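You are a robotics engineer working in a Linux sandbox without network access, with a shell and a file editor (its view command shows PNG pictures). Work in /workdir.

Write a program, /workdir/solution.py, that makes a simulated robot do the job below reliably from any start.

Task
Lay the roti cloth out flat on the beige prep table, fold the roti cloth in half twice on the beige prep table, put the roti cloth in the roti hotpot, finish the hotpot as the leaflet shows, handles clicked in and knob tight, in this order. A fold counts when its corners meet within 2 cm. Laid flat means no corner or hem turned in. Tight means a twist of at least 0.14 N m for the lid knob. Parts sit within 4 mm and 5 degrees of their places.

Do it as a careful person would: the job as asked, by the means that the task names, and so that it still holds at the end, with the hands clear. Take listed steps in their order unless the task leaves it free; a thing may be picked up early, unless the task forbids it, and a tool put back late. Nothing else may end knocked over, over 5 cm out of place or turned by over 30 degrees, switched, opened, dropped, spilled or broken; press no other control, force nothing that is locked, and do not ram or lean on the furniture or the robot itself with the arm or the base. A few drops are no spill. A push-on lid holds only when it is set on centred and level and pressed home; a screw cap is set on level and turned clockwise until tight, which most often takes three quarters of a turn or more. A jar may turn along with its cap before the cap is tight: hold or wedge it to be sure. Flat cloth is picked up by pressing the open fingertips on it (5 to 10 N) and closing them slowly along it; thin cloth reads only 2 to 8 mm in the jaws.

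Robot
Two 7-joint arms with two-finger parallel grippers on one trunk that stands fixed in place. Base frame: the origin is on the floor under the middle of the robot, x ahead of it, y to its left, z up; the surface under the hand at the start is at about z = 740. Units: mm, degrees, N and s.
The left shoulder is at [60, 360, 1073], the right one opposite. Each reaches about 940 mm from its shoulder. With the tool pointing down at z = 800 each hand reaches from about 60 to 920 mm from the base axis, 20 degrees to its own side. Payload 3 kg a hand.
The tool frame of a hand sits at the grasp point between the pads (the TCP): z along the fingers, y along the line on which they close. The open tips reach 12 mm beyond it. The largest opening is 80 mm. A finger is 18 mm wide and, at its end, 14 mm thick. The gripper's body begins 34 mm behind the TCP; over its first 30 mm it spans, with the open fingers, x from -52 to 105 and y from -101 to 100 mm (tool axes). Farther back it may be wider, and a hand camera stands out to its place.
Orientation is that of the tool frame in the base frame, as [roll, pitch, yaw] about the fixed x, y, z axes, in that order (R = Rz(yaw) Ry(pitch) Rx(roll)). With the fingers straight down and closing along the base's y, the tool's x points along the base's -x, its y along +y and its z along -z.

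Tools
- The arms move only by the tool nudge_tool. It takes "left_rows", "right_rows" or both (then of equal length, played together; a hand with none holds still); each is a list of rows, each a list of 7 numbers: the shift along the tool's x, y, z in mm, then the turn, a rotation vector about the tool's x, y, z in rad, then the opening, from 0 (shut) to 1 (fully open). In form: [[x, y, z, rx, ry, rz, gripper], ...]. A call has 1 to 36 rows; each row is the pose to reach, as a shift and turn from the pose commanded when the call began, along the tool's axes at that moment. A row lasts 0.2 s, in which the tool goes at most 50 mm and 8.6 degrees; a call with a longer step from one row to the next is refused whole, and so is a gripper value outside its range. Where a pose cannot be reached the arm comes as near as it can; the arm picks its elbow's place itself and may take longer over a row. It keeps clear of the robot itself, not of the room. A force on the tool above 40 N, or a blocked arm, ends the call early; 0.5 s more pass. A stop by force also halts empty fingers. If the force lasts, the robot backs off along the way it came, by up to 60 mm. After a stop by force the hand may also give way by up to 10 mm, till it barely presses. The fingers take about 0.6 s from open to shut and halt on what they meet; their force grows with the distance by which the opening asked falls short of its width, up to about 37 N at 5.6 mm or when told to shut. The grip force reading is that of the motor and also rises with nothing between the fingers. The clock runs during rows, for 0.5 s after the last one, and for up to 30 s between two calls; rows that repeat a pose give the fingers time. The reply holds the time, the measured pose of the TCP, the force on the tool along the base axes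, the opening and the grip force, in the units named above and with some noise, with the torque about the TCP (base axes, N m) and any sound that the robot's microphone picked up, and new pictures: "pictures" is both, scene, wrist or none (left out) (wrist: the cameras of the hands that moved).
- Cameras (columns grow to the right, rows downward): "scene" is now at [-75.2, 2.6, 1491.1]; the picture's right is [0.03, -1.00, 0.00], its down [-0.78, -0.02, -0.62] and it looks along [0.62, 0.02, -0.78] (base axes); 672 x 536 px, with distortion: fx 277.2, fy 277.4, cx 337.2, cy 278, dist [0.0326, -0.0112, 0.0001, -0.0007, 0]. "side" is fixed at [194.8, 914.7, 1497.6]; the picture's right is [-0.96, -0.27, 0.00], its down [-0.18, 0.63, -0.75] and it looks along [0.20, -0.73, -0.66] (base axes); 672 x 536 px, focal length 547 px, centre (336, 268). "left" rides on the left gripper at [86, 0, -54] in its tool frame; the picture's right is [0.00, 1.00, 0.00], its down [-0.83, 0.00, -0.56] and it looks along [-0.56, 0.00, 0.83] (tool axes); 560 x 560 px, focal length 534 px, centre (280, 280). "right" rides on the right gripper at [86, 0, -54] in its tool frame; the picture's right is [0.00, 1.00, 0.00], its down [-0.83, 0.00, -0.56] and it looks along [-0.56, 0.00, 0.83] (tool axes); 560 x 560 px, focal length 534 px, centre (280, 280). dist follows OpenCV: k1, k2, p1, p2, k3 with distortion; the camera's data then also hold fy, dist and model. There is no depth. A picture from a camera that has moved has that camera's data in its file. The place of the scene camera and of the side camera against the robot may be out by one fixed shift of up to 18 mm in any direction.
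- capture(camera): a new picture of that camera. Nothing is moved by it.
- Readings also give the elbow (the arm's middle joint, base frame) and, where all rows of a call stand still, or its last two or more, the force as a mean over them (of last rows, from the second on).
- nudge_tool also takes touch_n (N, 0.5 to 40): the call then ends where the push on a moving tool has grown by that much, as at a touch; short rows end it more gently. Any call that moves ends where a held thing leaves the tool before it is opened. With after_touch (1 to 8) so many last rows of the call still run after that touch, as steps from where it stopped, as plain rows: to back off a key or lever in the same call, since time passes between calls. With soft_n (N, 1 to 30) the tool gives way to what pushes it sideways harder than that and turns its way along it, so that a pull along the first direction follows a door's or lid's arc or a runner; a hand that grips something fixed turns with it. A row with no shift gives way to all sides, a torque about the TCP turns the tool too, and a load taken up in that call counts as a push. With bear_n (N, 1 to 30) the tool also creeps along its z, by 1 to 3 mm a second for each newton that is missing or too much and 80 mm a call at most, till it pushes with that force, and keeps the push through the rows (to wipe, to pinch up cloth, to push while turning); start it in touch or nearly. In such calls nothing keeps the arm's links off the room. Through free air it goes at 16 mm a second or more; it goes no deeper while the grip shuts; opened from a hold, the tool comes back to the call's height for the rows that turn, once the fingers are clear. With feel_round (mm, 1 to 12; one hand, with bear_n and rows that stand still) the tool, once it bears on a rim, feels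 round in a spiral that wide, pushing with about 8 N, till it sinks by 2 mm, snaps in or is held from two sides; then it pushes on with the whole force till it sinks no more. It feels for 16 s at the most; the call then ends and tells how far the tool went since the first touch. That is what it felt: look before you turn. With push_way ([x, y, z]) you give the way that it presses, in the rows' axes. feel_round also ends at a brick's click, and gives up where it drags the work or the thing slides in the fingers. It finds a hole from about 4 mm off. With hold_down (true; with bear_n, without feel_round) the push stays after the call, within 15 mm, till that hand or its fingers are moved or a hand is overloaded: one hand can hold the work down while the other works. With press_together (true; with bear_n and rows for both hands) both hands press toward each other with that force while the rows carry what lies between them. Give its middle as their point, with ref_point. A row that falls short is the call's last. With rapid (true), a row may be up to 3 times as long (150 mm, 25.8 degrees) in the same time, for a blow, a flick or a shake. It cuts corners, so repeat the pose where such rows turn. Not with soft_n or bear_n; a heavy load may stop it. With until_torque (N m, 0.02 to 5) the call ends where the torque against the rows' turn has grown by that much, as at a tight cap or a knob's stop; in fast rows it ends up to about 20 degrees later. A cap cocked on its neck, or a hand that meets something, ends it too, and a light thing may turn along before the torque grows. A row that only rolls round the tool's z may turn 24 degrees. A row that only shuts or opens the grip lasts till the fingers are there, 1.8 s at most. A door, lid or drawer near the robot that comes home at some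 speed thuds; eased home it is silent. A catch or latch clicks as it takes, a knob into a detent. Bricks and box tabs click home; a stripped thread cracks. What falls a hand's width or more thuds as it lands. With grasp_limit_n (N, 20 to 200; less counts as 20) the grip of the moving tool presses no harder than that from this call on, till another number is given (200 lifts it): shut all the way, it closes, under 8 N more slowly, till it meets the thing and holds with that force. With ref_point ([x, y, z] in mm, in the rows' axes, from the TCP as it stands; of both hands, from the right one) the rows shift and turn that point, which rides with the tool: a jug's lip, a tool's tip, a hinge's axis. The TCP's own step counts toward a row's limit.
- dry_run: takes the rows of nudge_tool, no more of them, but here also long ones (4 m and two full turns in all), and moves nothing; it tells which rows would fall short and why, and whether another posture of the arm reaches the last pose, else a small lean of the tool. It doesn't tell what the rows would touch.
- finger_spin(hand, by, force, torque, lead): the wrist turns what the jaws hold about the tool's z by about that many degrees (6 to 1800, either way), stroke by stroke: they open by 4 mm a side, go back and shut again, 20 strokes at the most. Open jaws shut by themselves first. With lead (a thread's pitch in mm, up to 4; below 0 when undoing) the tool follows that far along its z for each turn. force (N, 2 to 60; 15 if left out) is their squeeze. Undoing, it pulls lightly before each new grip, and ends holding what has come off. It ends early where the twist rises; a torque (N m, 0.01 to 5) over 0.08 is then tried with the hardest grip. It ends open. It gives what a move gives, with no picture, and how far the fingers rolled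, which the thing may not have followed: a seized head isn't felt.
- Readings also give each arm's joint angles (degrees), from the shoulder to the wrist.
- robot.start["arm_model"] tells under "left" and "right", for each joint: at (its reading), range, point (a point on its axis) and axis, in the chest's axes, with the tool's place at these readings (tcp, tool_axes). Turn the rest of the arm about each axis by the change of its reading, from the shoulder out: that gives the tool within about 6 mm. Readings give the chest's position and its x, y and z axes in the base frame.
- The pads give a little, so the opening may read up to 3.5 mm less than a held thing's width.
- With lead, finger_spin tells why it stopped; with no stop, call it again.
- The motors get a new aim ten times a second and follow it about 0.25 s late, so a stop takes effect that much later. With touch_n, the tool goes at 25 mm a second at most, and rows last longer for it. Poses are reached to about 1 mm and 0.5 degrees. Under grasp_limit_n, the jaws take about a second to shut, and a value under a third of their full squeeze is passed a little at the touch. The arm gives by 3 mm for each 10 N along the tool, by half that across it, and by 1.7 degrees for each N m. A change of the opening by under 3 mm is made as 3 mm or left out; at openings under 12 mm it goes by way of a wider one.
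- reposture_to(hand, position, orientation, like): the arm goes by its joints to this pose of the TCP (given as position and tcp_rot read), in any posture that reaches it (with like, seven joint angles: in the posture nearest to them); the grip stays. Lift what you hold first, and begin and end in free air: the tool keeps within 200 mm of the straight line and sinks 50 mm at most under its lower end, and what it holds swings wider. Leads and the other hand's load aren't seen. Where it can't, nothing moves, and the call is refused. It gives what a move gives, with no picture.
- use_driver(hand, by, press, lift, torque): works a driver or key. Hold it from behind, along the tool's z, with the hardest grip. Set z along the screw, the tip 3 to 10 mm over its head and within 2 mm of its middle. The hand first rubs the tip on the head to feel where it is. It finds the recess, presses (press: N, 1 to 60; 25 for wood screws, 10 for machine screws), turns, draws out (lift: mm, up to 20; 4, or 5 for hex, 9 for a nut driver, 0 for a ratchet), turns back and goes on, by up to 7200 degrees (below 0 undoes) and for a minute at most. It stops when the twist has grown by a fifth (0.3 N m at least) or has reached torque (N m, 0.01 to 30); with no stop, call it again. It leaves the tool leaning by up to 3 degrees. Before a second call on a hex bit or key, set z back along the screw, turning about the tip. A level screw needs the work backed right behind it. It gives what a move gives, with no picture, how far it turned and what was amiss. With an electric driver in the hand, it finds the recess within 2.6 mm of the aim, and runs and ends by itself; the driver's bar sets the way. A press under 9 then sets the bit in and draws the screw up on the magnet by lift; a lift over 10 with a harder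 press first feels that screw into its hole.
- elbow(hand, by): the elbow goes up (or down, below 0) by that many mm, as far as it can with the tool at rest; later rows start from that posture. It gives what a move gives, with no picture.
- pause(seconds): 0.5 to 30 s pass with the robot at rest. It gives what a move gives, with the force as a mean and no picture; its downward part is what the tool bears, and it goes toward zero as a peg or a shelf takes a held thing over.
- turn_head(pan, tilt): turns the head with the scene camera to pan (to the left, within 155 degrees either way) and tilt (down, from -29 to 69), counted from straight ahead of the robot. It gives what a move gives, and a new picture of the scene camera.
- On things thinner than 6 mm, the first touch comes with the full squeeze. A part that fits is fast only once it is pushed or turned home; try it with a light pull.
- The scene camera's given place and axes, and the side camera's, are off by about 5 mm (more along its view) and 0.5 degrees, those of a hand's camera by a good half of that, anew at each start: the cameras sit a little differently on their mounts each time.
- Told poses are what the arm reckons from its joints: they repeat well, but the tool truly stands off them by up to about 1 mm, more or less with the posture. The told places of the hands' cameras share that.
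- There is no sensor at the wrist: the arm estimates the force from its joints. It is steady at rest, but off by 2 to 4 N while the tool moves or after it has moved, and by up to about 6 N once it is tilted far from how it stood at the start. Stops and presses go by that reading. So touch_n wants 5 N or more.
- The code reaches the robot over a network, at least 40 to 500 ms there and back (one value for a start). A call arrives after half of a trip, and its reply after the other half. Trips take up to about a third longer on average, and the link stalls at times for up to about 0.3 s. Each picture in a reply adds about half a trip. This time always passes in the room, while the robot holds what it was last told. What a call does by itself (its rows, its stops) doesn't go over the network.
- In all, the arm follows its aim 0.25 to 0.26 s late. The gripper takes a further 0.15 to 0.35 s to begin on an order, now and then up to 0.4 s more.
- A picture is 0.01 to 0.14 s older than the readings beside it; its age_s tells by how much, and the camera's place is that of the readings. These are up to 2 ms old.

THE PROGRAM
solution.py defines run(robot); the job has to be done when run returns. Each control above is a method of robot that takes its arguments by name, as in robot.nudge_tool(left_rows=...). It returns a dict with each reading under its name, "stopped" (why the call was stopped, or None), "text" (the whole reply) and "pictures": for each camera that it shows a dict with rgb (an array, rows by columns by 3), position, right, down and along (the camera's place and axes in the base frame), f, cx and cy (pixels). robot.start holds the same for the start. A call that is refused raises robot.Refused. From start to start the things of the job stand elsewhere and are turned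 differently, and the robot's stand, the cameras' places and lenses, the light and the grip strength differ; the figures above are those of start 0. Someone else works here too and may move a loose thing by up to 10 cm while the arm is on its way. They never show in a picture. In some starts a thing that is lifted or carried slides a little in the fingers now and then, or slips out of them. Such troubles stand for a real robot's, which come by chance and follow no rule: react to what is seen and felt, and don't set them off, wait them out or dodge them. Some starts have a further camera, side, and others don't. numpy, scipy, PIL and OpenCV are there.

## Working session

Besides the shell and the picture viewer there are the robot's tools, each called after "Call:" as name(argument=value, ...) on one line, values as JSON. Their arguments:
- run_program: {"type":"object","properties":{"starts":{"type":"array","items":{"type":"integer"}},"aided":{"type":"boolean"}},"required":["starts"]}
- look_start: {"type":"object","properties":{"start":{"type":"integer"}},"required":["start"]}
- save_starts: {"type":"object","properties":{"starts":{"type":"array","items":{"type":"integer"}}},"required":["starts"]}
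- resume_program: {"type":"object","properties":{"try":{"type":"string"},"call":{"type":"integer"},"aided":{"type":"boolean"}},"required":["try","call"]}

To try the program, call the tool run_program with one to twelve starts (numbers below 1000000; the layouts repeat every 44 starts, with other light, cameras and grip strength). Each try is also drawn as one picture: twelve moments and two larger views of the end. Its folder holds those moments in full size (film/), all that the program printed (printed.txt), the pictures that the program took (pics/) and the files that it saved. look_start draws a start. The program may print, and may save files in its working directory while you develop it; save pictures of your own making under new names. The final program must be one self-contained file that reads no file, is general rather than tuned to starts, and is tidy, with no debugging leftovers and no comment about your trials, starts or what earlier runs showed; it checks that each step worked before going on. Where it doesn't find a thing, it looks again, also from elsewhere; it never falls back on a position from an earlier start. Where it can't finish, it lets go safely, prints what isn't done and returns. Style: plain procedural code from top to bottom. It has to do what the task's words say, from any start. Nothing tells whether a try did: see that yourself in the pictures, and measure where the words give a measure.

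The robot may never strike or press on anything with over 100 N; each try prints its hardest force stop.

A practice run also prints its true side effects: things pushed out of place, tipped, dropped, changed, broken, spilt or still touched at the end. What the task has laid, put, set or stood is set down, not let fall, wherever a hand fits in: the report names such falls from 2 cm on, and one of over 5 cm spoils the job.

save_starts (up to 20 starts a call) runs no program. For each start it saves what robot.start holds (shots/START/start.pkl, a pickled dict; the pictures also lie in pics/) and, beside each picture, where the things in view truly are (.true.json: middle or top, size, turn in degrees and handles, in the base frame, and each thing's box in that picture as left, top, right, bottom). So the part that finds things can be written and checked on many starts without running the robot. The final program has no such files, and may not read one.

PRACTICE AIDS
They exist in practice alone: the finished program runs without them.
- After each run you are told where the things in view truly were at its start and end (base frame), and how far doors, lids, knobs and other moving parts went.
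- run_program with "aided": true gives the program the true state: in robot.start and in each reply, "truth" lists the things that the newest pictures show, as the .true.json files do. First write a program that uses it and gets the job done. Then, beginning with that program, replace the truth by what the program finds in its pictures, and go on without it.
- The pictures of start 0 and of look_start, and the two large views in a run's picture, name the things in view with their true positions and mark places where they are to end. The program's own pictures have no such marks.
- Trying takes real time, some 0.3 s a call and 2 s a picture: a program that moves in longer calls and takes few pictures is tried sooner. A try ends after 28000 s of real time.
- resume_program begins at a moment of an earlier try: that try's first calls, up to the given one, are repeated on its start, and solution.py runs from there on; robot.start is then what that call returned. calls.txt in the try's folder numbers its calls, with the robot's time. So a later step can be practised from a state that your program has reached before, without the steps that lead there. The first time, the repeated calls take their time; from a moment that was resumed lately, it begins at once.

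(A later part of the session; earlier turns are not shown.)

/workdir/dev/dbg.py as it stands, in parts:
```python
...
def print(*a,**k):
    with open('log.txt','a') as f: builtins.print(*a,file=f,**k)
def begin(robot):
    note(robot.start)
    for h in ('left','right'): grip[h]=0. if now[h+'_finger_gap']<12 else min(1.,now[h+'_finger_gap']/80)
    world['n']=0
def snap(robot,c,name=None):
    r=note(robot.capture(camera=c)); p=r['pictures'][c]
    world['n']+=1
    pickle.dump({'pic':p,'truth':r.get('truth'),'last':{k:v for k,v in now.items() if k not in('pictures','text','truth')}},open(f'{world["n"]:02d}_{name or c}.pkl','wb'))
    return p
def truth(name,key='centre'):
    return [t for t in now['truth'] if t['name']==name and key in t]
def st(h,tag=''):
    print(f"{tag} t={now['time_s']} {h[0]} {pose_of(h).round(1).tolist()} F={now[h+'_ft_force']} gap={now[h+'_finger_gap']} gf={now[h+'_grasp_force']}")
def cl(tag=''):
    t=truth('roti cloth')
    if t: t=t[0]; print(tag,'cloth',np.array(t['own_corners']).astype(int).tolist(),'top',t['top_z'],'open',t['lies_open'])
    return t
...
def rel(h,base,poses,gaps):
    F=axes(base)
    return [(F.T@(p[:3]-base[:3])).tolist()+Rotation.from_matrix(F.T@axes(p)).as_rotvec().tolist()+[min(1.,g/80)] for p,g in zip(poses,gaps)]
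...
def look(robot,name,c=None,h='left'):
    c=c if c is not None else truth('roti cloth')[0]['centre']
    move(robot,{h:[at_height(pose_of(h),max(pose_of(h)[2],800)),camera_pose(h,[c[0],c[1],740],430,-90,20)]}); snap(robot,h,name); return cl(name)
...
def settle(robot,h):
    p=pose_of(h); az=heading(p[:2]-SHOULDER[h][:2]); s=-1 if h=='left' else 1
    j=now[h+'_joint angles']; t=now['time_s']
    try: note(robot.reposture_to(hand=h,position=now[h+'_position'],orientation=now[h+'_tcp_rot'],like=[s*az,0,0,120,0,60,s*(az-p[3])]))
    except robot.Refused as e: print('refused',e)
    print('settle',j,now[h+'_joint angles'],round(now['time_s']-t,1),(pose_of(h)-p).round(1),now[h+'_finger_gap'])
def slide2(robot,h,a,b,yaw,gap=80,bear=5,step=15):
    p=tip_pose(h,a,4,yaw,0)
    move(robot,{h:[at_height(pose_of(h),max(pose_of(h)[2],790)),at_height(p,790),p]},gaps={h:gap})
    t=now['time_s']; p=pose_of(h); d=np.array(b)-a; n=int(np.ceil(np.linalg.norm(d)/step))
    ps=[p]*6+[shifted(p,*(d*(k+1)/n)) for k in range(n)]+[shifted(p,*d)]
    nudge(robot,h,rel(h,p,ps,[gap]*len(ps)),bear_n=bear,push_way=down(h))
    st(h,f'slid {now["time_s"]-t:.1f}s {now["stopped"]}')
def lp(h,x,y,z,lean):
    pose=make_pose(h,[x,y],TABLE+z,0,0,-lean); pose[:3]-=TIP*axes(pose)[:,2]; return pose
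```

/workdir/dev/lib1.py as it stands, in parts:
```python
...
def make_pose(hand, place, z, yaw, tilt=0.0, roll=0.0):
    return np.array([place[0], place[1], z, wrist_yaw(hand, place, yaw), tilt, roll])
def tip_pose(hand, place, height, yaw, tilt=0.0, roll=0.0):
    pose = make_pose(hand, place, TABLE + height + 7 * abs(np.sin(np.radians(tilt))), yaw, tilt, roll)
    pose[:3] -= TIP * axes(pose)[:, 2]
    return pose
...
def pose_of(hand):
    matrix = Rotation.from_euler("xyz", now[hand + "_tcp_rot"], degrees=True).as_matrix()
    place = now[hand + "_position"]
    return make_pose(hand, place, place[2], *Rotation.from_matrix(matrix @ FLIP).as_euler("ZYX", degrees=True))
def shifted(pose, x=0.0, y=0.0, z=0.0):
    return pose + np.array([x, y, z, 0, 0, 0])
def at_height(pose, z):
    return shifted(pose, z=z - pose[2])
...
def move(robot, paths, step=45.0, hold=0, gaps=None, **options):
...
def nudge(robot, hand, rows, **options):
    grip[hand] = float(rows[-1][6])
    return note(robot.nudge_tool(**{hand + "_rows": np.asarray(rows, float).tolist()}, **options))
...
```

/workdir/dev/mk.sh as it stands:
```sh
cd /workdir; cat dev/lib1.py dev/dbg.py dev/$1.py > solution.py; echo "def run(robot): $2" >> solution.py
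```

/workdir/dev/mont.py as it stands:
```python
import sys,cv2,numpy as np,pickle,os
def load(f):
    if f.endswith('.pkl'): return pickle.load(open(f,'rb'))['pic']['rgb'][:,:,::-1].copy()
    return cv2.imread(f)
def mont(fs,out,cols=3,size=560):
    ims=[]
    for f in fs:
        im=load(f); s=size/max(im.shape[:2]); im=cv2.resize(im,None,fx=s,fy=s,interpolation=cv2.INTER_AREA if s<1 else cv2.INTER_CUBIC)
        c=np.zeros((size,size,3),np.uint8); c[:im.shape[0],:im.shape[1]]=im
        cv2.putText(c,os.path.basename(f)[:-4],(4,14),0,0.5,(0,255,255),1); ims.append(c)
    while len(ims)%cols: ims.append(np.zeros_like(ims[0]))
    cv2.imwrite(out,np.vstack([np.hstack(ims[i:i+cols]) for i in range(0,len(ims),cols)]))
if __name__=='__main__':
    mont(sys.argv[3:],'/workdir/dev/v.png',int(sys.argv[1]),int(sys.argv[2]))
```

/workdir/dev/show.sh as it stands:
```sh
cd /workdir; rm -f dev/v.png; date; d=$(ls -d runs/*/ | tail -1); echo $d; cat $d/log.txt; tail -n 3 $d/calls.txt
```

Call:
resume_program(try="runs/053_start7", call=137, aided=true)

```text
start 7: the program ran to its end; ended at 399 s after 31 calls; force stops 0; side effects: none; picture: runs/056_start7/film.png
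truly, at the start (base frame, mm): roti cloth middle [613.0, 219.0, 751.0], its own corners [[511.0, 190.0, 741.0], [590.0, 274.0, 741.0], [706.0, 339.0, 741.0], [706.0, 157.0, 741.0]], 36% lying open; beige prep table top [745.0, -80.0, 740.0], turned -90.0 degrees; roti hotpot top [547.0, -14.0, 752.0], turned -6.0 degrees; roti hotpot middle [547.0, -14.0, 775.0], turned -6.0 degrees; hotpot lid middle [605.0, -573.0, 758.0], turned 43.0 degrees; lid knob middle [469.0, -280.0, 758.0], turned -89.0 degrees; hotpot handle middle [517.0, -279.0, 778.0], turned -89.0 degrees; hotpot handle middle [581.0, -278.0, 778.0], turned -89.0 degrees; handle tray middle [529.0, -279.0, 750.0], turned -89.0 degrees; hotpot leaflet middle [853.0, 91.0, 873.0], turned -98.0 degrees
truly, at the end (base frame, mm): roti cloth middle [541.0, -31.0, 756.0], its own corners [[477.0, -22.0, 753.0], [474.0, -21.0, 754.0], [481.0, 76.0, 753.0], [479.0, 65.0, 771.0]], 32% lying open; beige prep table top [745.0, -80.0, 740.0], turned -90.0 degrees; roti hotpot top [547.0, -19.0, 752.0], turned -7.0 degrees; roti hotpot middle [547.0, -19.0, 775.0], turned -7.0 degrees; hotpot lid middle [605.0, -573.0, 758.0], turned 43.0 degrees; lid knob middle [469.0, -280.0, 758.0], turned -89.0 degrees; hotpot handle middle [517.0, -279.0, 778.0], turned -89.0 degrees; hotpot handle middle [581.0, -278.0, 778.0], turned -89.0 degrees; handle tray middle [529.0, -279.0, 750.0], turned -89.0 degrees; hotpot leaflet middle [853.0, 91.0, 873.0], turned -98.0 degrees
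```

```bash
. /workdir/dev/show.sh; python3 dev/mont.py 5 320 $(ls $d/*.pkl | tail -n 12)
```

```text
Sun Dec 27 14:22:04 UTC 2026
runs/056_start7/
settle [110.1, 27.5, -135.1, 141.6, 1.7, 49.4, -117.9] [-32.2, -19.4, 9.3, 140.9, -19.2, 51.9, -102.2] 5.9 [ 0.1  0.   0.5 -0.1 -0.2  0. ] 20.2
pressed t=337.7 l [528.4, 479.0, 755.3, -89.9, 0.4, 0.0] F=[-1.9, 0.2, 11.6] gap=0.0 gf=28.4
left off by 4.1 [527.8, 478.9, 791.2, -89.9, 0.4, 0.0] [528.4, 479.0, 795.3, -89.9, 0.4, 0.0] []
pressed cloth [[534, 464, 741], [538, 463, 742], [537, 460, 745], [538, 471, 754]] top 755.0 open 0.27
turned t=350.9 l [470.4, 531.9, 755.2, 90.0, 0.3, 0.5] F=[-0.1, -0.4, 7.9] gap=79.8 gf=0.3
turned cloth [[407, 601, 741], [403, 601, 742], [404, 605, 745], [403, 594, 754]] top 754.0 open 0.27
slid 4.0s None t=364.7 l [470.5, 693.8, 755.4, -90.2, 0.5, -0.3] F=[2.2, -1.8, 3.9] gap=79.5 gf=0.1
slid cloth [[407, 733, 713], [403, 740, 717], [402, 742, 715], [401, 747, 744]] top 753.0 open 0.25
 t=372.9 l [453.8, 731.9, 749.2, 0.0, 0.3, -55.3] F=[2.8, -0.1, 2.7] gap=69.7 gf=0.1
 t=374.6 l [455.1, 731.6, 752.2, 0.0, 0.0, -55.6] F=[3.1, -2.9, 8.5] gap=2.8 gf=38.1
 cloth [[408, 729, 710], [406, 745, 715], [406, 738, 735], [405, 737, 774]] top 774.0 open 0.24
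 t=378.8 l [470.9, 599.1, 948.8, 0.1, 0.1, 0.3] F=[-0.3, -0.9, 2.3] gap=2.5 gf=37.8
 cloth [[415, 663, 741], [412, 665, 743], [422, 618, 942], [436, 568, 957]] top 966.0 open 0.17
 cloth [[477, -22, 753], [474, -23, 755], [483, -68, 959], [499, -120, 972]] top 983.0 open 0.16
[40.9, 23.5, 2.9, 102.2, -1.2, 54.4, 44.0]
 t=390.2 l [531.1, 23.2, 782.8, 0.2, -0.2, 0.0] F=[2.3, -2.4, 2.3] gap=2.5 gf=37.5
 cloth [[477, -21, 753], [475, -21, 754], [483, 42, 776], [491, -2, 795]] top 800.0 open 0.27
done cloth [[477, -22, 753], [474, -21, 754], [481, 76, 753], [479, 65, 771]] top 776.0 open 0.32
166 398.2 s nudge_tool
167 398.4 s capture
168 398.6 s capture
```

View /workdir/dev/v.png

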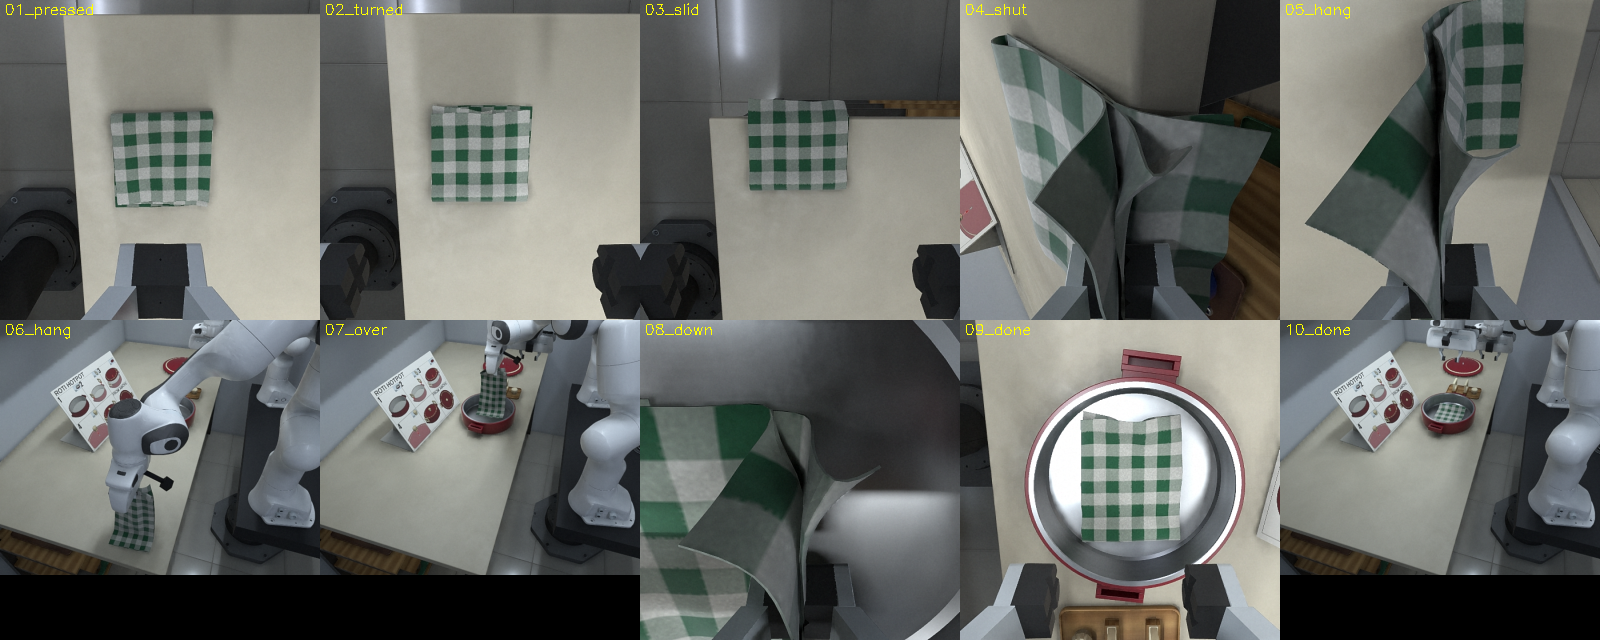

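```bash
cd /workdir; cat > dev/e35.py <<'E'
def scoop(robot,h,x,yl,lean=58):
    c,s=np.cos(np.radians(lean)),np.sin(np.radians(lean))
    at=lambda y,z,g: lp(h,x,yl+y-g/2*c,z+g/2*s,lean)
    move(robot,{h:[lp(h,x,yl+30,90,20),at(55,-36,80),at(5,-36,80)]},gaps={h:80}); st(h)
    snap(robot,h,'open')
    p=pose_of(h); W=[(5,-26,80),(5,-16,72),(5,-8,60),(4,-3,48),(4,0,36),(3,1,24),(3,2,12),(3,3,0),(3,3,0),(3,3,0)]
    nudge(robot,h,rel(h,p,[at(*w) for w in W],[w[2] for w in W])); st(h)
    snap(robot,h,'shut'); cl()
def trial(robot,over=22,lean=58,top=0.8,endlean=-27,side=48,side2=55,drop=18):
    begin(robot); h='left'
    move(robot,{h:[make_pose(h,[470,480],830,-90)]}); snap(robot,h,'a')
    K=np.array(truth('roti cloth')[0]['own_corners']); yl=720
    end=(K[2,1]+K[3,1])/2; xm=468
    slide2(robot,h,[xm,end-55],[xm,yl+over-55],-90,gap=80,bear=5)
    move(robot,{h:[shifted(pose_of(h),z=60)]}); K=np.array(look(robot,'slid',[xm,yl-100])['own_corners']); settle(robot,h)
    y0=(K[0,1]+K[1,1])/2; x=(K[2,0]+K[3,0])/2-side; x1=(K[0,0]+K[1,0])/2-side
    scoop(robot,h,x,yl,lean)
    depth=y0+275-(yl+3); yf=y0+137.5; r=137.5-depth; print(depth,yf,r)
    P=[lp(h,x+(x1-x)*a/180,yf+r*np.cos(np.radians(a)),max(top*r*np.sin(np.radians(a)),0)+12*a/180,np.interp(a,[0,30,130,180],[lean,lean,endlean,endlean])) for a in range(15,181,15)]
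    move(robot,{h:P},step=25); st(h); snap(robot,h,'end'); cl()
    move(robot,{h:[pose_of(h)]},hold=3,gaps={h:20})
    move(robot,{h:[shifted(pose_of(h),y=-35,z=8),shifted(pose_of(h),y=-50,z=60)]},step=15)
    K=np.array(look(robot,'done',[x,y0+60])['own_corners']); settle(robot,h)
    m=K[:,:2].mean(0)+[-67,65]; x=m[0]
    p=tip_pose(h,m,6,-90,0)
    move(robot,{h:[at_height(p,790),p]},gaps={h:80}); p=pose_of(h); n=26
    ps=[p]*6+[p+np.array([0,0,0,180.,0,0])*(k+1)/n for k in range(n)]; ps+=ps[-1:]
    nudge(robot,h,rel(h,p,ps,[80]*len(ps)),bear_n=7); st(h,'turned')
    move(robot,{h:[shifted(pose_of(h),z=40)]}); K=np.array(look(robot,'turned',[x,530])['own_corners']); e=K[:,1].mean(); xk=K[:,0].mean()
    slide2(robot,h,[x,e-55],[x,yl+over+2-55],-90,gap=80,bear=6)
    move(robot,{h:[shifted(pose_of(h),z=60)]}); look(robot,'slid',[x,yl-60]); x=xk+side2; settle(robot,h)
    scoop(robot,h,x,yl,lean)
    move(robot,{h:[lp(h,x,yl-10,50,lean),lp(h,x,yl-60,130,20),tip_pose(h,[470,600],200,0)]},step=20,hold=2); st(h); cl()
    snap(robot,h,'hang'); snap(robot,'side','hang')
    c=np.array([547-68+side2,-19.]); d=np.array([0,1.])
    move(robot,{h:[tip_pose(h,c-68*d,215,0)]},step=30,hold=3); cl()
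    move(robot,{h:[tip_pose(h,c-68*d,130,0),tip_pose(h,c-38*d,108,0),tip_pose(h,c+17*d,60,0),tip_pose(h,c+42*d,12+drop,0)]},step=15,hold=2); st(h); snap(robot,h,'down'); cl()
    move(robot,{h:[pose_of(h)]},hold=3,gaps={h:44})
    move(robot,{h:[shifted(pose_of(h),z=90)]},step=15)
    look(robot,'done',c); snap(robot,'side','done')
E
sh dev/mk.sh e35 "trial(robot)"
```

```text
(no output)
```

Call:
resume_program(try="runs/041_start7", call=111, aided=true)

```text
start 7: the program ran to its end; ended at 385 s after 45 calls; force stops 0; side effects: none; picture: runs/057_start7/film.png
truly, at the start (base frame, mm): roti cloth middle [613.0, 219.0, 751.0], its own corners [[511.0, 190.0, 741.0], [590.0, 274.0, 741.0], [706.0, 339.0, 741.0], [706.0, 157.0, 741.0]], 36% lying open; beige prep table top [745.0, -80.0, 740.0], turned -90.0 degrees; roti hotpot top [547.0, -14.0, 752.0], turned -6.0 degrees; roti hotpot middle [547.0, -14.0, 775.0], turned -6.0 degrees; hotpot lid middle [605.0, -573.0, 758.0], turned 43.0 degrees; lid knob middle [469.0, -280.0, 758.0], turned -89.0 degrees; hotpot handle middle [517.0, -279.0, 778.0], turned -89.0 degrees; hotpot handle middle [581.0, -278.0, 778.0], turned -89.0 degrees; handle tray middle [529.0, -279.0, 750.0], turned -89.0 degrees; hotpot leaflet middle [853.0, 91.0, 873.0], turned -98.0 degrees
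truly, at the end (base frame, mm): roti cloth middle [541.0, -2.0, 755.0], its own corners [[485.0, 63.0, 753.0], [479.0, 64.0, 754.0], [478.0, 65.0, 756.0], [483.0, 56.0, 772.0]], 26% lying open; beige prep table top [745.0, -80.0, 740.0], turned -90.0 degrees; roti hotpot top [547.0, -19.0, 752.0], turned -7.0 degrees; roti hotpot middle [547.0, -19.0, 775.0], turned -7.0 degrees; hotpot lid middle [605.0, -573.0, 758.0], turned 43.0 degrees; lid knob middle [469.0, -280.0, 758.0], turned -89.0 degrees; hotpot handle middle [517.0, -279.0, 778.0], turned -89.0 degrees; hotpot handle middle [581.0, -278.0, 778.0], turned -89.0 degrees; handle tray middle [529.0, -279.0, 750.0], turned -89.0 degrees; hotpot leaflet middle [853.0, 91.0, 873.0], turned -98.0 degrees
```

```bash
. /workdir/dev/show.sh; python3 dev/mont.py 5 320 $(ls $d/*.pkl | tail -n 15)
```

```text
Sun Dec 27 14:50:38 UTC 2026
runs/057_start7/
slid 5.4s None t=293.4 l [468.2, 688.3, 754.1, -90.1, -0.1, 0.2] F=[-1.0, 0.4, 5.8] gap=80.1 gf=0.0
slid cloth [[537, 468, 741], [543, 469, 743], [537, 742, 732], [532, 737, 729]] top 755.0 open 0.51
settle [24.8, -19.8, -53.2, 132.7, -41.5, 56.8, -95.2] [-51.1, -12.5, 18.1, 134.9, -17.9, 47.1, -111.8] 3.3 [ 0.3  0.4  0.  -0.  -0.1  0.2] 80.1
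 t=305.4 l [485.1, 714.2, 744.1, 0.1, 0.0, -58.0] F=[1.7, -0.9, 2.1] gap=80.1 gf=0.0
 t=308.3 l [486.9, 733.2, 750.6, 0.1, 0.0, -58.2] F=[3.7, -2.5, 4.0] gap=2.5 gf=37.7
 cloth [[537, 470, 741], [543, 471, 743], [537, 744, 751], [531, 743, 740]] top 755.0 open 0.51
20.5 606.0 117.0
 t=313.4 l [491.5, 482.8, 761.4, -0.2, 0.2, 26.9] F=[0.3, -1.3, 1.4] gap=2.2 gf=38.3
 cloth [[537, 470, 741], [541, 469, 744], [540, 471, 763], [535, 485, 772]] top 772.0 open 0.26
done cloth [[536, 441, 741], [540, 440, 742], [542, 436, 745], [537, 440, 754]] top 754.0 open 0.27
settle [-13.6, -15.9, -7.0, 137.4, -25.6, 54.0, -96.1] [-32.3, -16.2, 10.8, 137.9, -19.7, 52.1, -100.4] 1.5 [-0.2  0.1 -0.2  0.1 -0.   0. ] 20.2
turned t=332.6 l [471.3, 505.0, 755.4, 89.7, 0.2, -0.1] F=[-0.1, 1.4, 8.4] gap=80.1 gf=0.3
turned cloth [[408, 570, 741], [404, 570, 742], [402, 574, 746], [407, 570, 754]] top 754.0 open 0.27
slid 4.4s None t=346.7 l [472.6, 688.4, 755.5, -89.9, 0.2, -0.2] F=[0.6, 0.0, 5.1] gap=80.1 gf=0.1
slid cloth [[409, 739, 729], [405, 743, 735], [403, 747, 737], [409, 743, 754]] top 754.0 open 0.27
settle [-1.3, -8.9, -33.9, 129.4, -27.7, 49.6, -108.5] [-54.2, -7.8, 17.4, 130.1, -18.1, 46.9, -115.2] 2.7 [ 0.1 -0.2 -0.3  0.   0.   0. ] 80.1
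 t=357.9 l [460.4, 713.9, 745.0, -0.2, 0.2, -57.8] F=[3.0, 1.4, 2.5] gap=80.1 gf=0.0
 t=360.8 l [460.7, 733.4, 752.8, 0.2, -0.4, -58.5] F=[5.1, -2.9, 12.8] gap=3.4 gf=38.1
 cloth [[411, 746, 747], [407, 746, 748], [405, 749, 754], [411, 738, 769]] top 769.0 open 0.26
left off by 5.2 [470.2, 598.7, 947.0, -0.2, 0.3, 0.4] [470.0, 600.0, 952.0, -0.0, 0.0, 0.0] []
 t=365.1 l [470.2, 598.7, 947.0, -0.2, 0.3, 0.4] F=[0.3, 0.4, -0.1] gap=3.1 gf=38.1
 cloth [[428, 620, 954], [417, 611, 956], [414, 603, 961], [428, 574, 953]] top 961.0 open 0.07
 cloth [[495, -64, 975], [484, -73, 977], [481, -81, 982], [495, -111, 974]] top 982.0 open 0.07
 t=376.2 l [534.2, 22.6, 782.1, 0.2, -0.2, 0.1] F=[0.8, 0.9, 4.2] gap=3.1 gf=37.2
 cloth [[486, 36, 790], [481, 35, 791], [478, 30, 796], [494, 0, 789]] top 796.0 open 0.21
done cloth [[485, 63, 753], [479, 64, 754], [478, 65, 756], [483, 56, 772]] top 772.0 open 0.26
154 384.2 s nudge_tool
155 384.3 s capture
156 384.5 s capture
```

View /workdir/dev/v.png

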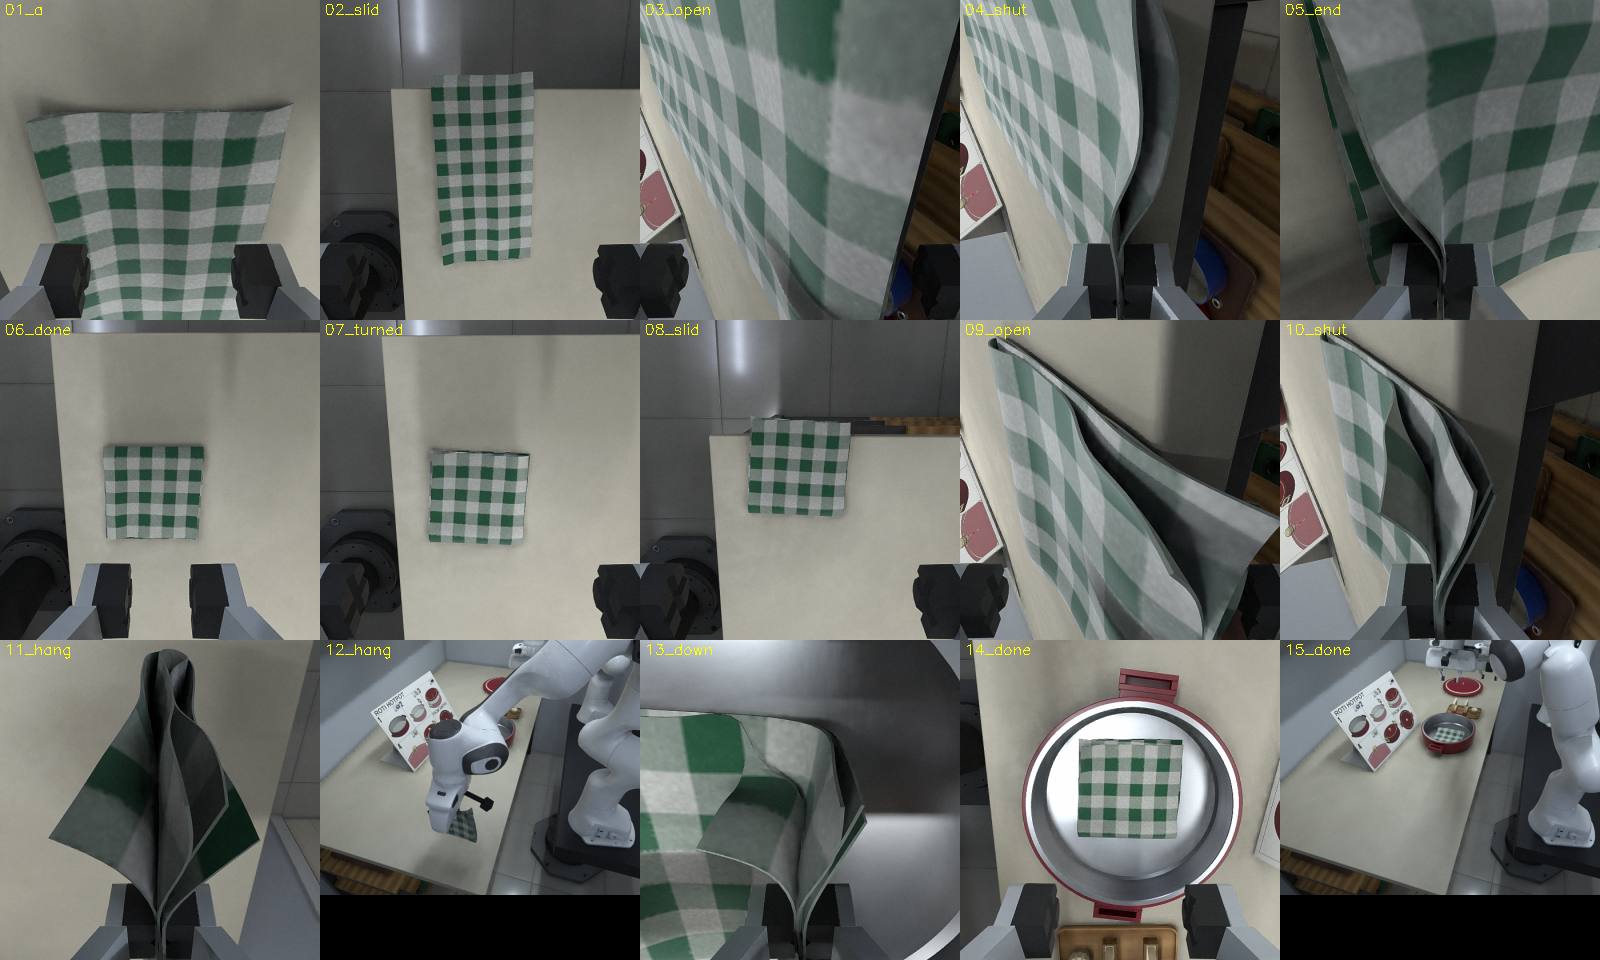

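```bash
cd /workdir; python3 dev/vis.py 4 190 1.05 runs/007_start*/01_cloth.pkl; ls -d runs/0[12]*
```

```text
runs/010_start8
runs/011_start0
runs/012_start8
runs/013_start8
runs/014_start8
runs/015_start5
runs/016_start5
runs/017_start7
runs/018_start7
runs/019_start7
runs/020_start7
runs/021_start7
runs/022_start10
runs/022_start4
runs/022_start5
runs/022_start6
runs/022_start7
runs/022_start8
runs/023_start7
runs/024_start7
runs/025_start7
runs/026_start7
runs/027_start7
runs/028_start7
runs/029_start7
```

View /workdir/dev/v.png

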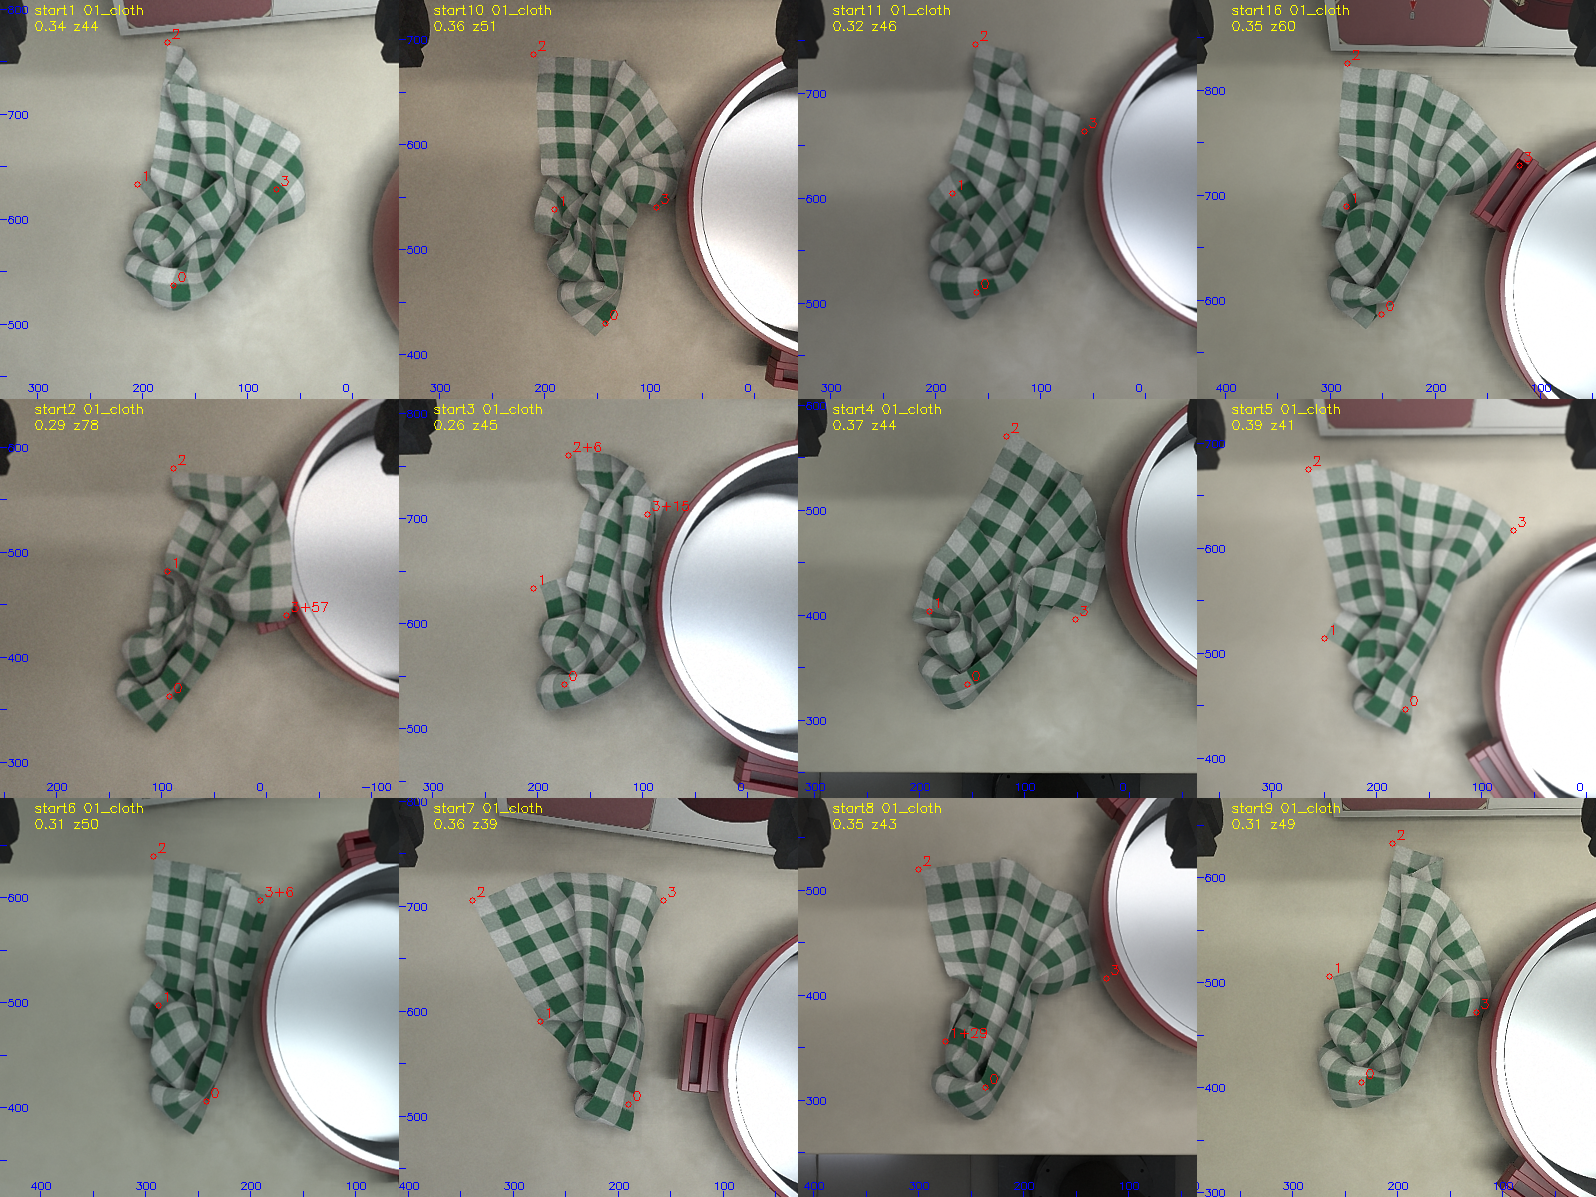

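```bash
cd /workdir; ls runs/022_start4/*.pkl runs/028_start7/*.pkl runs/02[3-7]_start7/*.pkl; cat dev/e12.py | head -60; python3 dev/vis.py 4 220 0.9 $(for s in 4 5 6 8 10 7; do ls runs/022_start$s/*.pkl | head -n 4 | tail -n 2; done)
```

```text
runs/022_start4/01_hang.pkl
runs/022_start4/02_laid.pkl
runs/023_start7/01_pinched.pkl
runs/023_start7/02_pinched.pkl
runs/023_start7/03_hang.pkl
runs/023_start7/04_laid.pkl
runs/024_start7/01_pinched.pkl
runs/024_start7/02_pinched.pkl
runs/024_start7/03_hang.pkl
runs/024_start7/04_laid.pkl
runs/025_start7/01_pinched.pkl
runs/025_start7/02_pinched.pkl
runs/025_start7/03_hang.pkl
runs/025_start7/04_laid.pkl
runs/026_start7/01_brush0.pkl
runs/026_start7/02_brush1.pkl
runs/027_start7/01_pinched.pkl
runs/027_start7/02_pinched.pkl
runs/027_start7/03_hang.pkl
runs/027_start7/04_low.pkl
runs/027_start7/05_laid.pkl
runs/028_start7/01_pinched.pkl
runs/028_start7/02_pinched.pkl
runs/028_start7/03_hang.pkl
runs/028_start7/04_low.pkl
runs/028_start7/05_laid.pkl
runs/028_start7/06_slid.pkl
def run(robot):
    begin(robot)
    h='left'
    c=truth('roti cloth')[0]
    # offsets from corner (inward x, inward y), closing heading, gap, n
    T=[((28,28),'perp',36,6),((28,28),'along',36,6),((27,18),'x',30,6),((15,22),'x',44,8),((20,20),'along',50,8),((20,34),'y',36,6),((30,30),'perp',36,2),((22,22),'perp',24,6)]
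    for k,(o,way,gap,n) in enumerate(T):
        s=1 if k%2 else -1
        C=np.array(c['own_corners'][1 if s>0 else 2][:2])
        yaw={'perp':45*s,'along':-45*s,'x':-90,'y':0}[way]
        print(k,o,way,gap,n)
        pinch2(robot,h,C+[o[0],s*o[1]],yaw,gap=gap,n=n)
        snap(robot,h,f'p{k}')
        p=pose_of(h)
        move(robot,{h:[shifted(p,z=25),shifted(p,z=1)]}); st(h)
        unpinch2(robot,h,gap+6)
        if k%2: c=look(robot,f'l{k}')
```

View /workdir/dev/v.png

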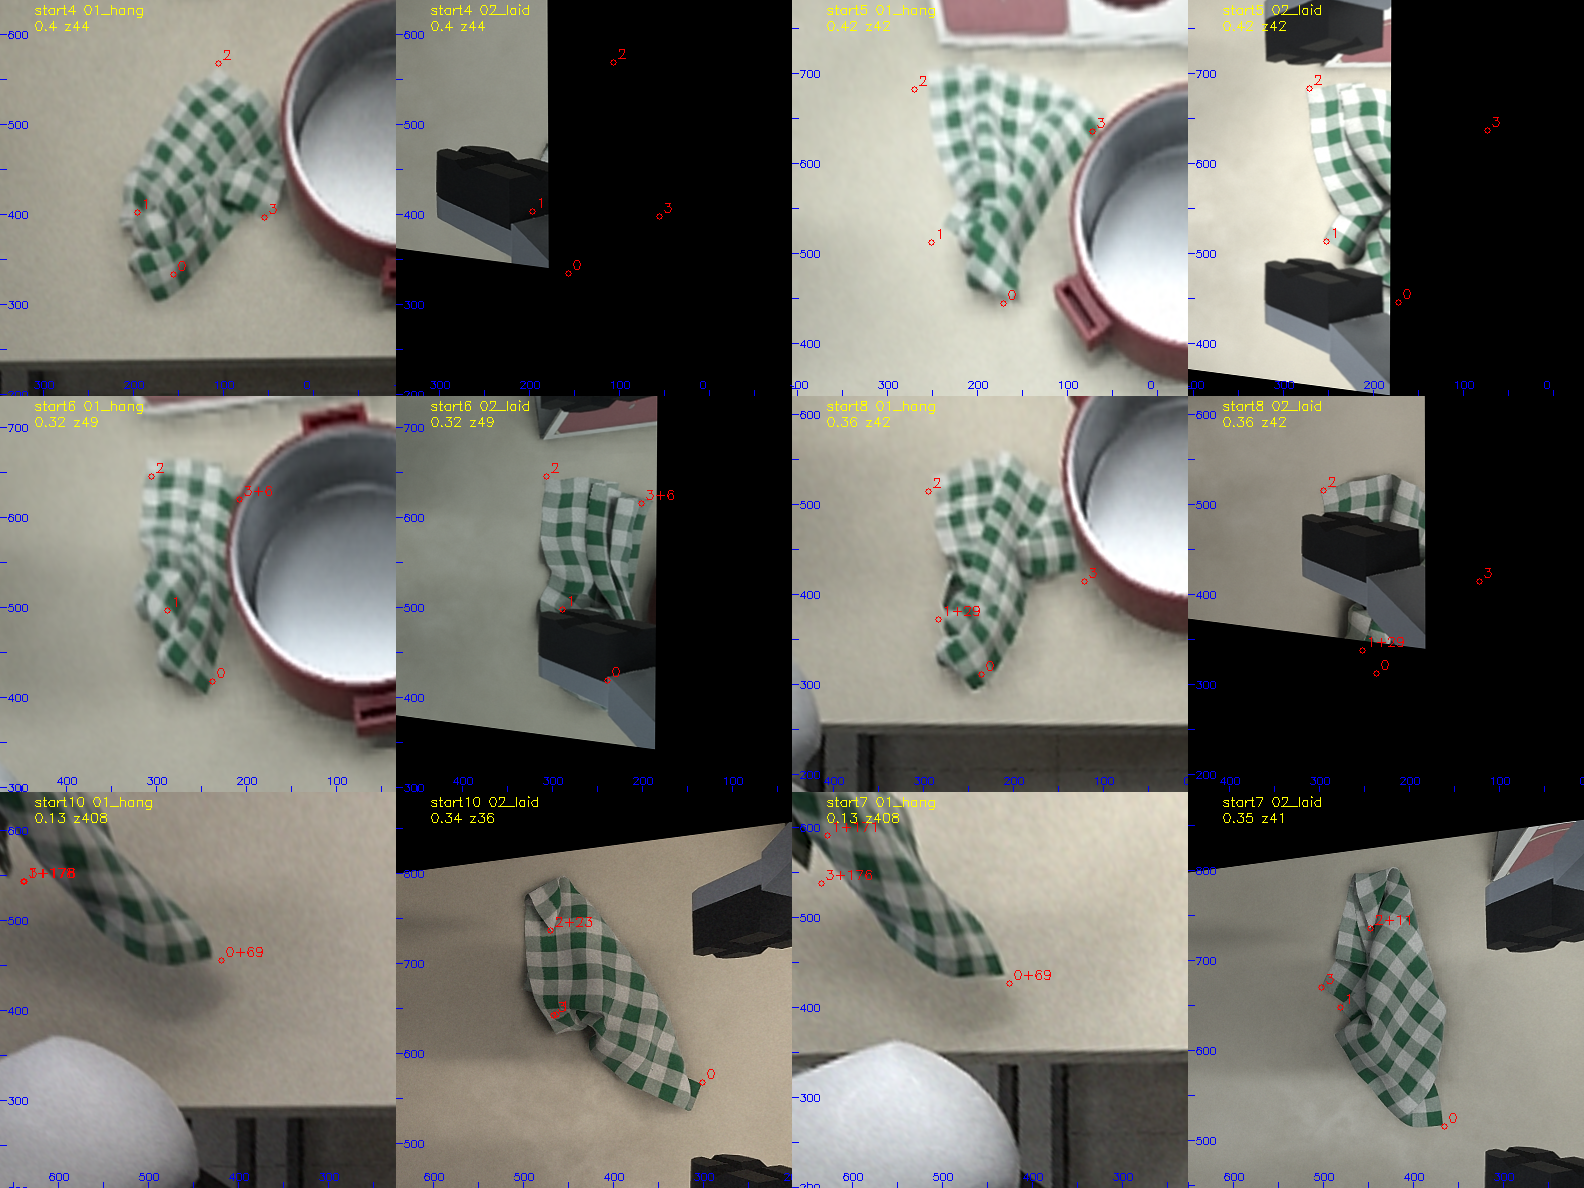

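```bash
cd /workdir; ls runs/028_start7; grep -l "'low'" dev/e*.py; cat $(grep -l "'low'" dev/e*.py | tail -1); cat runs/028_start7/log.txt; python3 dev/mont.py 6 266 runs/017_start7/*.pkl runs/028_start7/*.pkl runs/027_start7/05*.pkl runs/025_start7/04*.pkl runs/024_start7/04*.pkl runs/023_start7/04*.pkl runs/021_start7/*.pkl
```

```text
01_pinched.pkl
02_pinched.pkl
03_hang.pkl
04_low.pkl
05_laid.pkl
06_slid.pkl
calls.txt
film
film.png
log.txt
pics
printed.txt
solution.py
dev/e17.py
dev/e18.py
dev/e19.py
def run(robot):
    begin(robot)
    c=truth('roti cloth')[0]
    move(robot,{'left':[make_pose('left',[420,500],850,-45)],'right':[make_pose('right',[420,150],900,225)]})
    A=np.array(c['own_corners'][0][:2])+[28,28]
    pinch3(robot,'right',A,225,tilt=10,gap=40)
    snap(robot,'right','pinched'); c=cl()
    pinch3(robot,'left',np.array(c['own_corners'][3][:2])+[28,-28],-45,gap=40)
    snap(robot,'left','pinched')
    def both(x,h,span=200,y=240): return {'right':leaning('right',np.array([x,y]),h,225,9),'left':tip_pose('left',[x,y+span],h,-45,0)}
    move(robot,path({h:shifted(pose_of(h),z=30) for h in ('left','right')},both(360,200,198),both(340,280,198)),step=35,hold=4); st('left'); st('right')
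    snap(robot,'side','hang');cl('hang')
    move(robot,path(both(340,245),both(420,205),both(540,100),both(590,70),both(540,80),both(470,55),both(440,40)),step=22); st('left'); st('right')
    snap(robot,'left','low');snap(robot,'side','low');c=cl('low')
    x=np.mean([c['own_corners'][k][0] for k in (1,2)])+38
    y=np.mean([c['own_corners'][k][1] for k in (1,2)])-100
    move(robot,path(both(x,20,y=y),both(x,8,y=y)),step=10)
    snap(robot,'left','down');c=cl('down')
    unpinch3(robot,{'left':135,'right':-135},slide=16,bear=4)
    move(robot,{h:[shifted(pose_of(h),z=60)] for h in ('left','right')})
    move(robot,{'right':[make_pose('right',[400,0],950,225,0)]})
    c=look(robot,'laid',[480,360])
pinched 5.1s t=204.5 r [572.1, 243.5, 752.8, 134.7, 0.1, -0.7] F=[0.9, -0.9, 8.6] gap=0.0 gf=29.1
right off by 6.3 [570.5, 242.6, 766.8, 134.7, 0.2, -0.5] [572.1, 243.5, 772.8, 134.7, 0.1, -0.7] []
pinched 8.6s t=215.2 r [571.8, 244.4, 752.5, 134.9, -0.2, 0.0] F=[-0.8, -1.5, 8.1] gap=3.1 gf=4.1
 cloth [[407, 205, 746], [595, 228, 765], [611, 471, 741], [395, 474, 742]] top 767.0 open 0.77
pinched 4.0s t=222.1 l [583.9, 442.5, 753.8, -135.4, 0.1, 0.1] F=[-0.4, -2.1, 8.7] gap=2.0 gf=38.1
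left off by 4.9 [279.8, 440.7, 1047.7, -134.8, -0.1, -0.1] [280.0, 443.0, 1052.0, -135.0, 0.0, 0.0] []
right off by 4.4 [280.3, 245.1, 1047.6, 135.3, 0.1, 0.5] [280.0, 245.0, 1052.0, 135.0, -0.0, 0.0] []
 t=227.4 l [279.8, 440.7, 1047.7, -134.8, -0.1, -0.1] F=[1.0, -0.7, 1.1] gap=2.0 gf=37.9
 t=227.4 r [280.3, 245.1, 1047.6, 135.3, 0.1, 0.5] F=[1.1, -1.5, 0.9] gap=1.7 gf=38.6
hang cloth [[258, 194, 856], [300, 228, 1002], [311, 471, 1040], [222, 452, 831]] top 1051.0 open 0.22
 t=232.1 l [545.1, 446.1, 757.9, -134.9, 0.0, -0.0] F=[-1.4, -1.0, 4.1] gap=2.0 gf=37.8
 t=232.1 r [544.9, 244.2, 758.6, 135.0, -0.2, 0.1] F=[-0.1, -0.7, 0.5] gap=1.7 gf=37.8
low cloth [[334, 201, 740], [583, 230, 741], [576, 477, 752], [318, 471, 746]] top 769.0 open 0.83
unpinched 3.1s None t=235.2 l [560.0, 462.4, 755.3, -135.0, -0.1, -0.1] F=[-1.2, -1.4, 2.8] gap=44.0 gf=0.1
unpinched 3.1s None t=235.2 r [560.4, 229.6, 752.8, 135.0, 0.0, -0.3] F=[0.4, 0.3, 3.7] gap=44.2 gf=0.0
laid cloth [[325, 199, 738], [592, 216, 742], [583, 479, 742], [316, 466, 726]] top 755.0 open 0.92
slid 3.1s None t=248.8 l [610.6, 344.2, 753.4, -0.4, -0.2, -0.0] F=[-2.7, -0.1, 5.6] gap=80.1 gf=0.1
slid cloth [[383, 200, 743], [649, 211, 742], [642, 484, 741], [373, 470, 752]] top 752.0 open 0.99
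```

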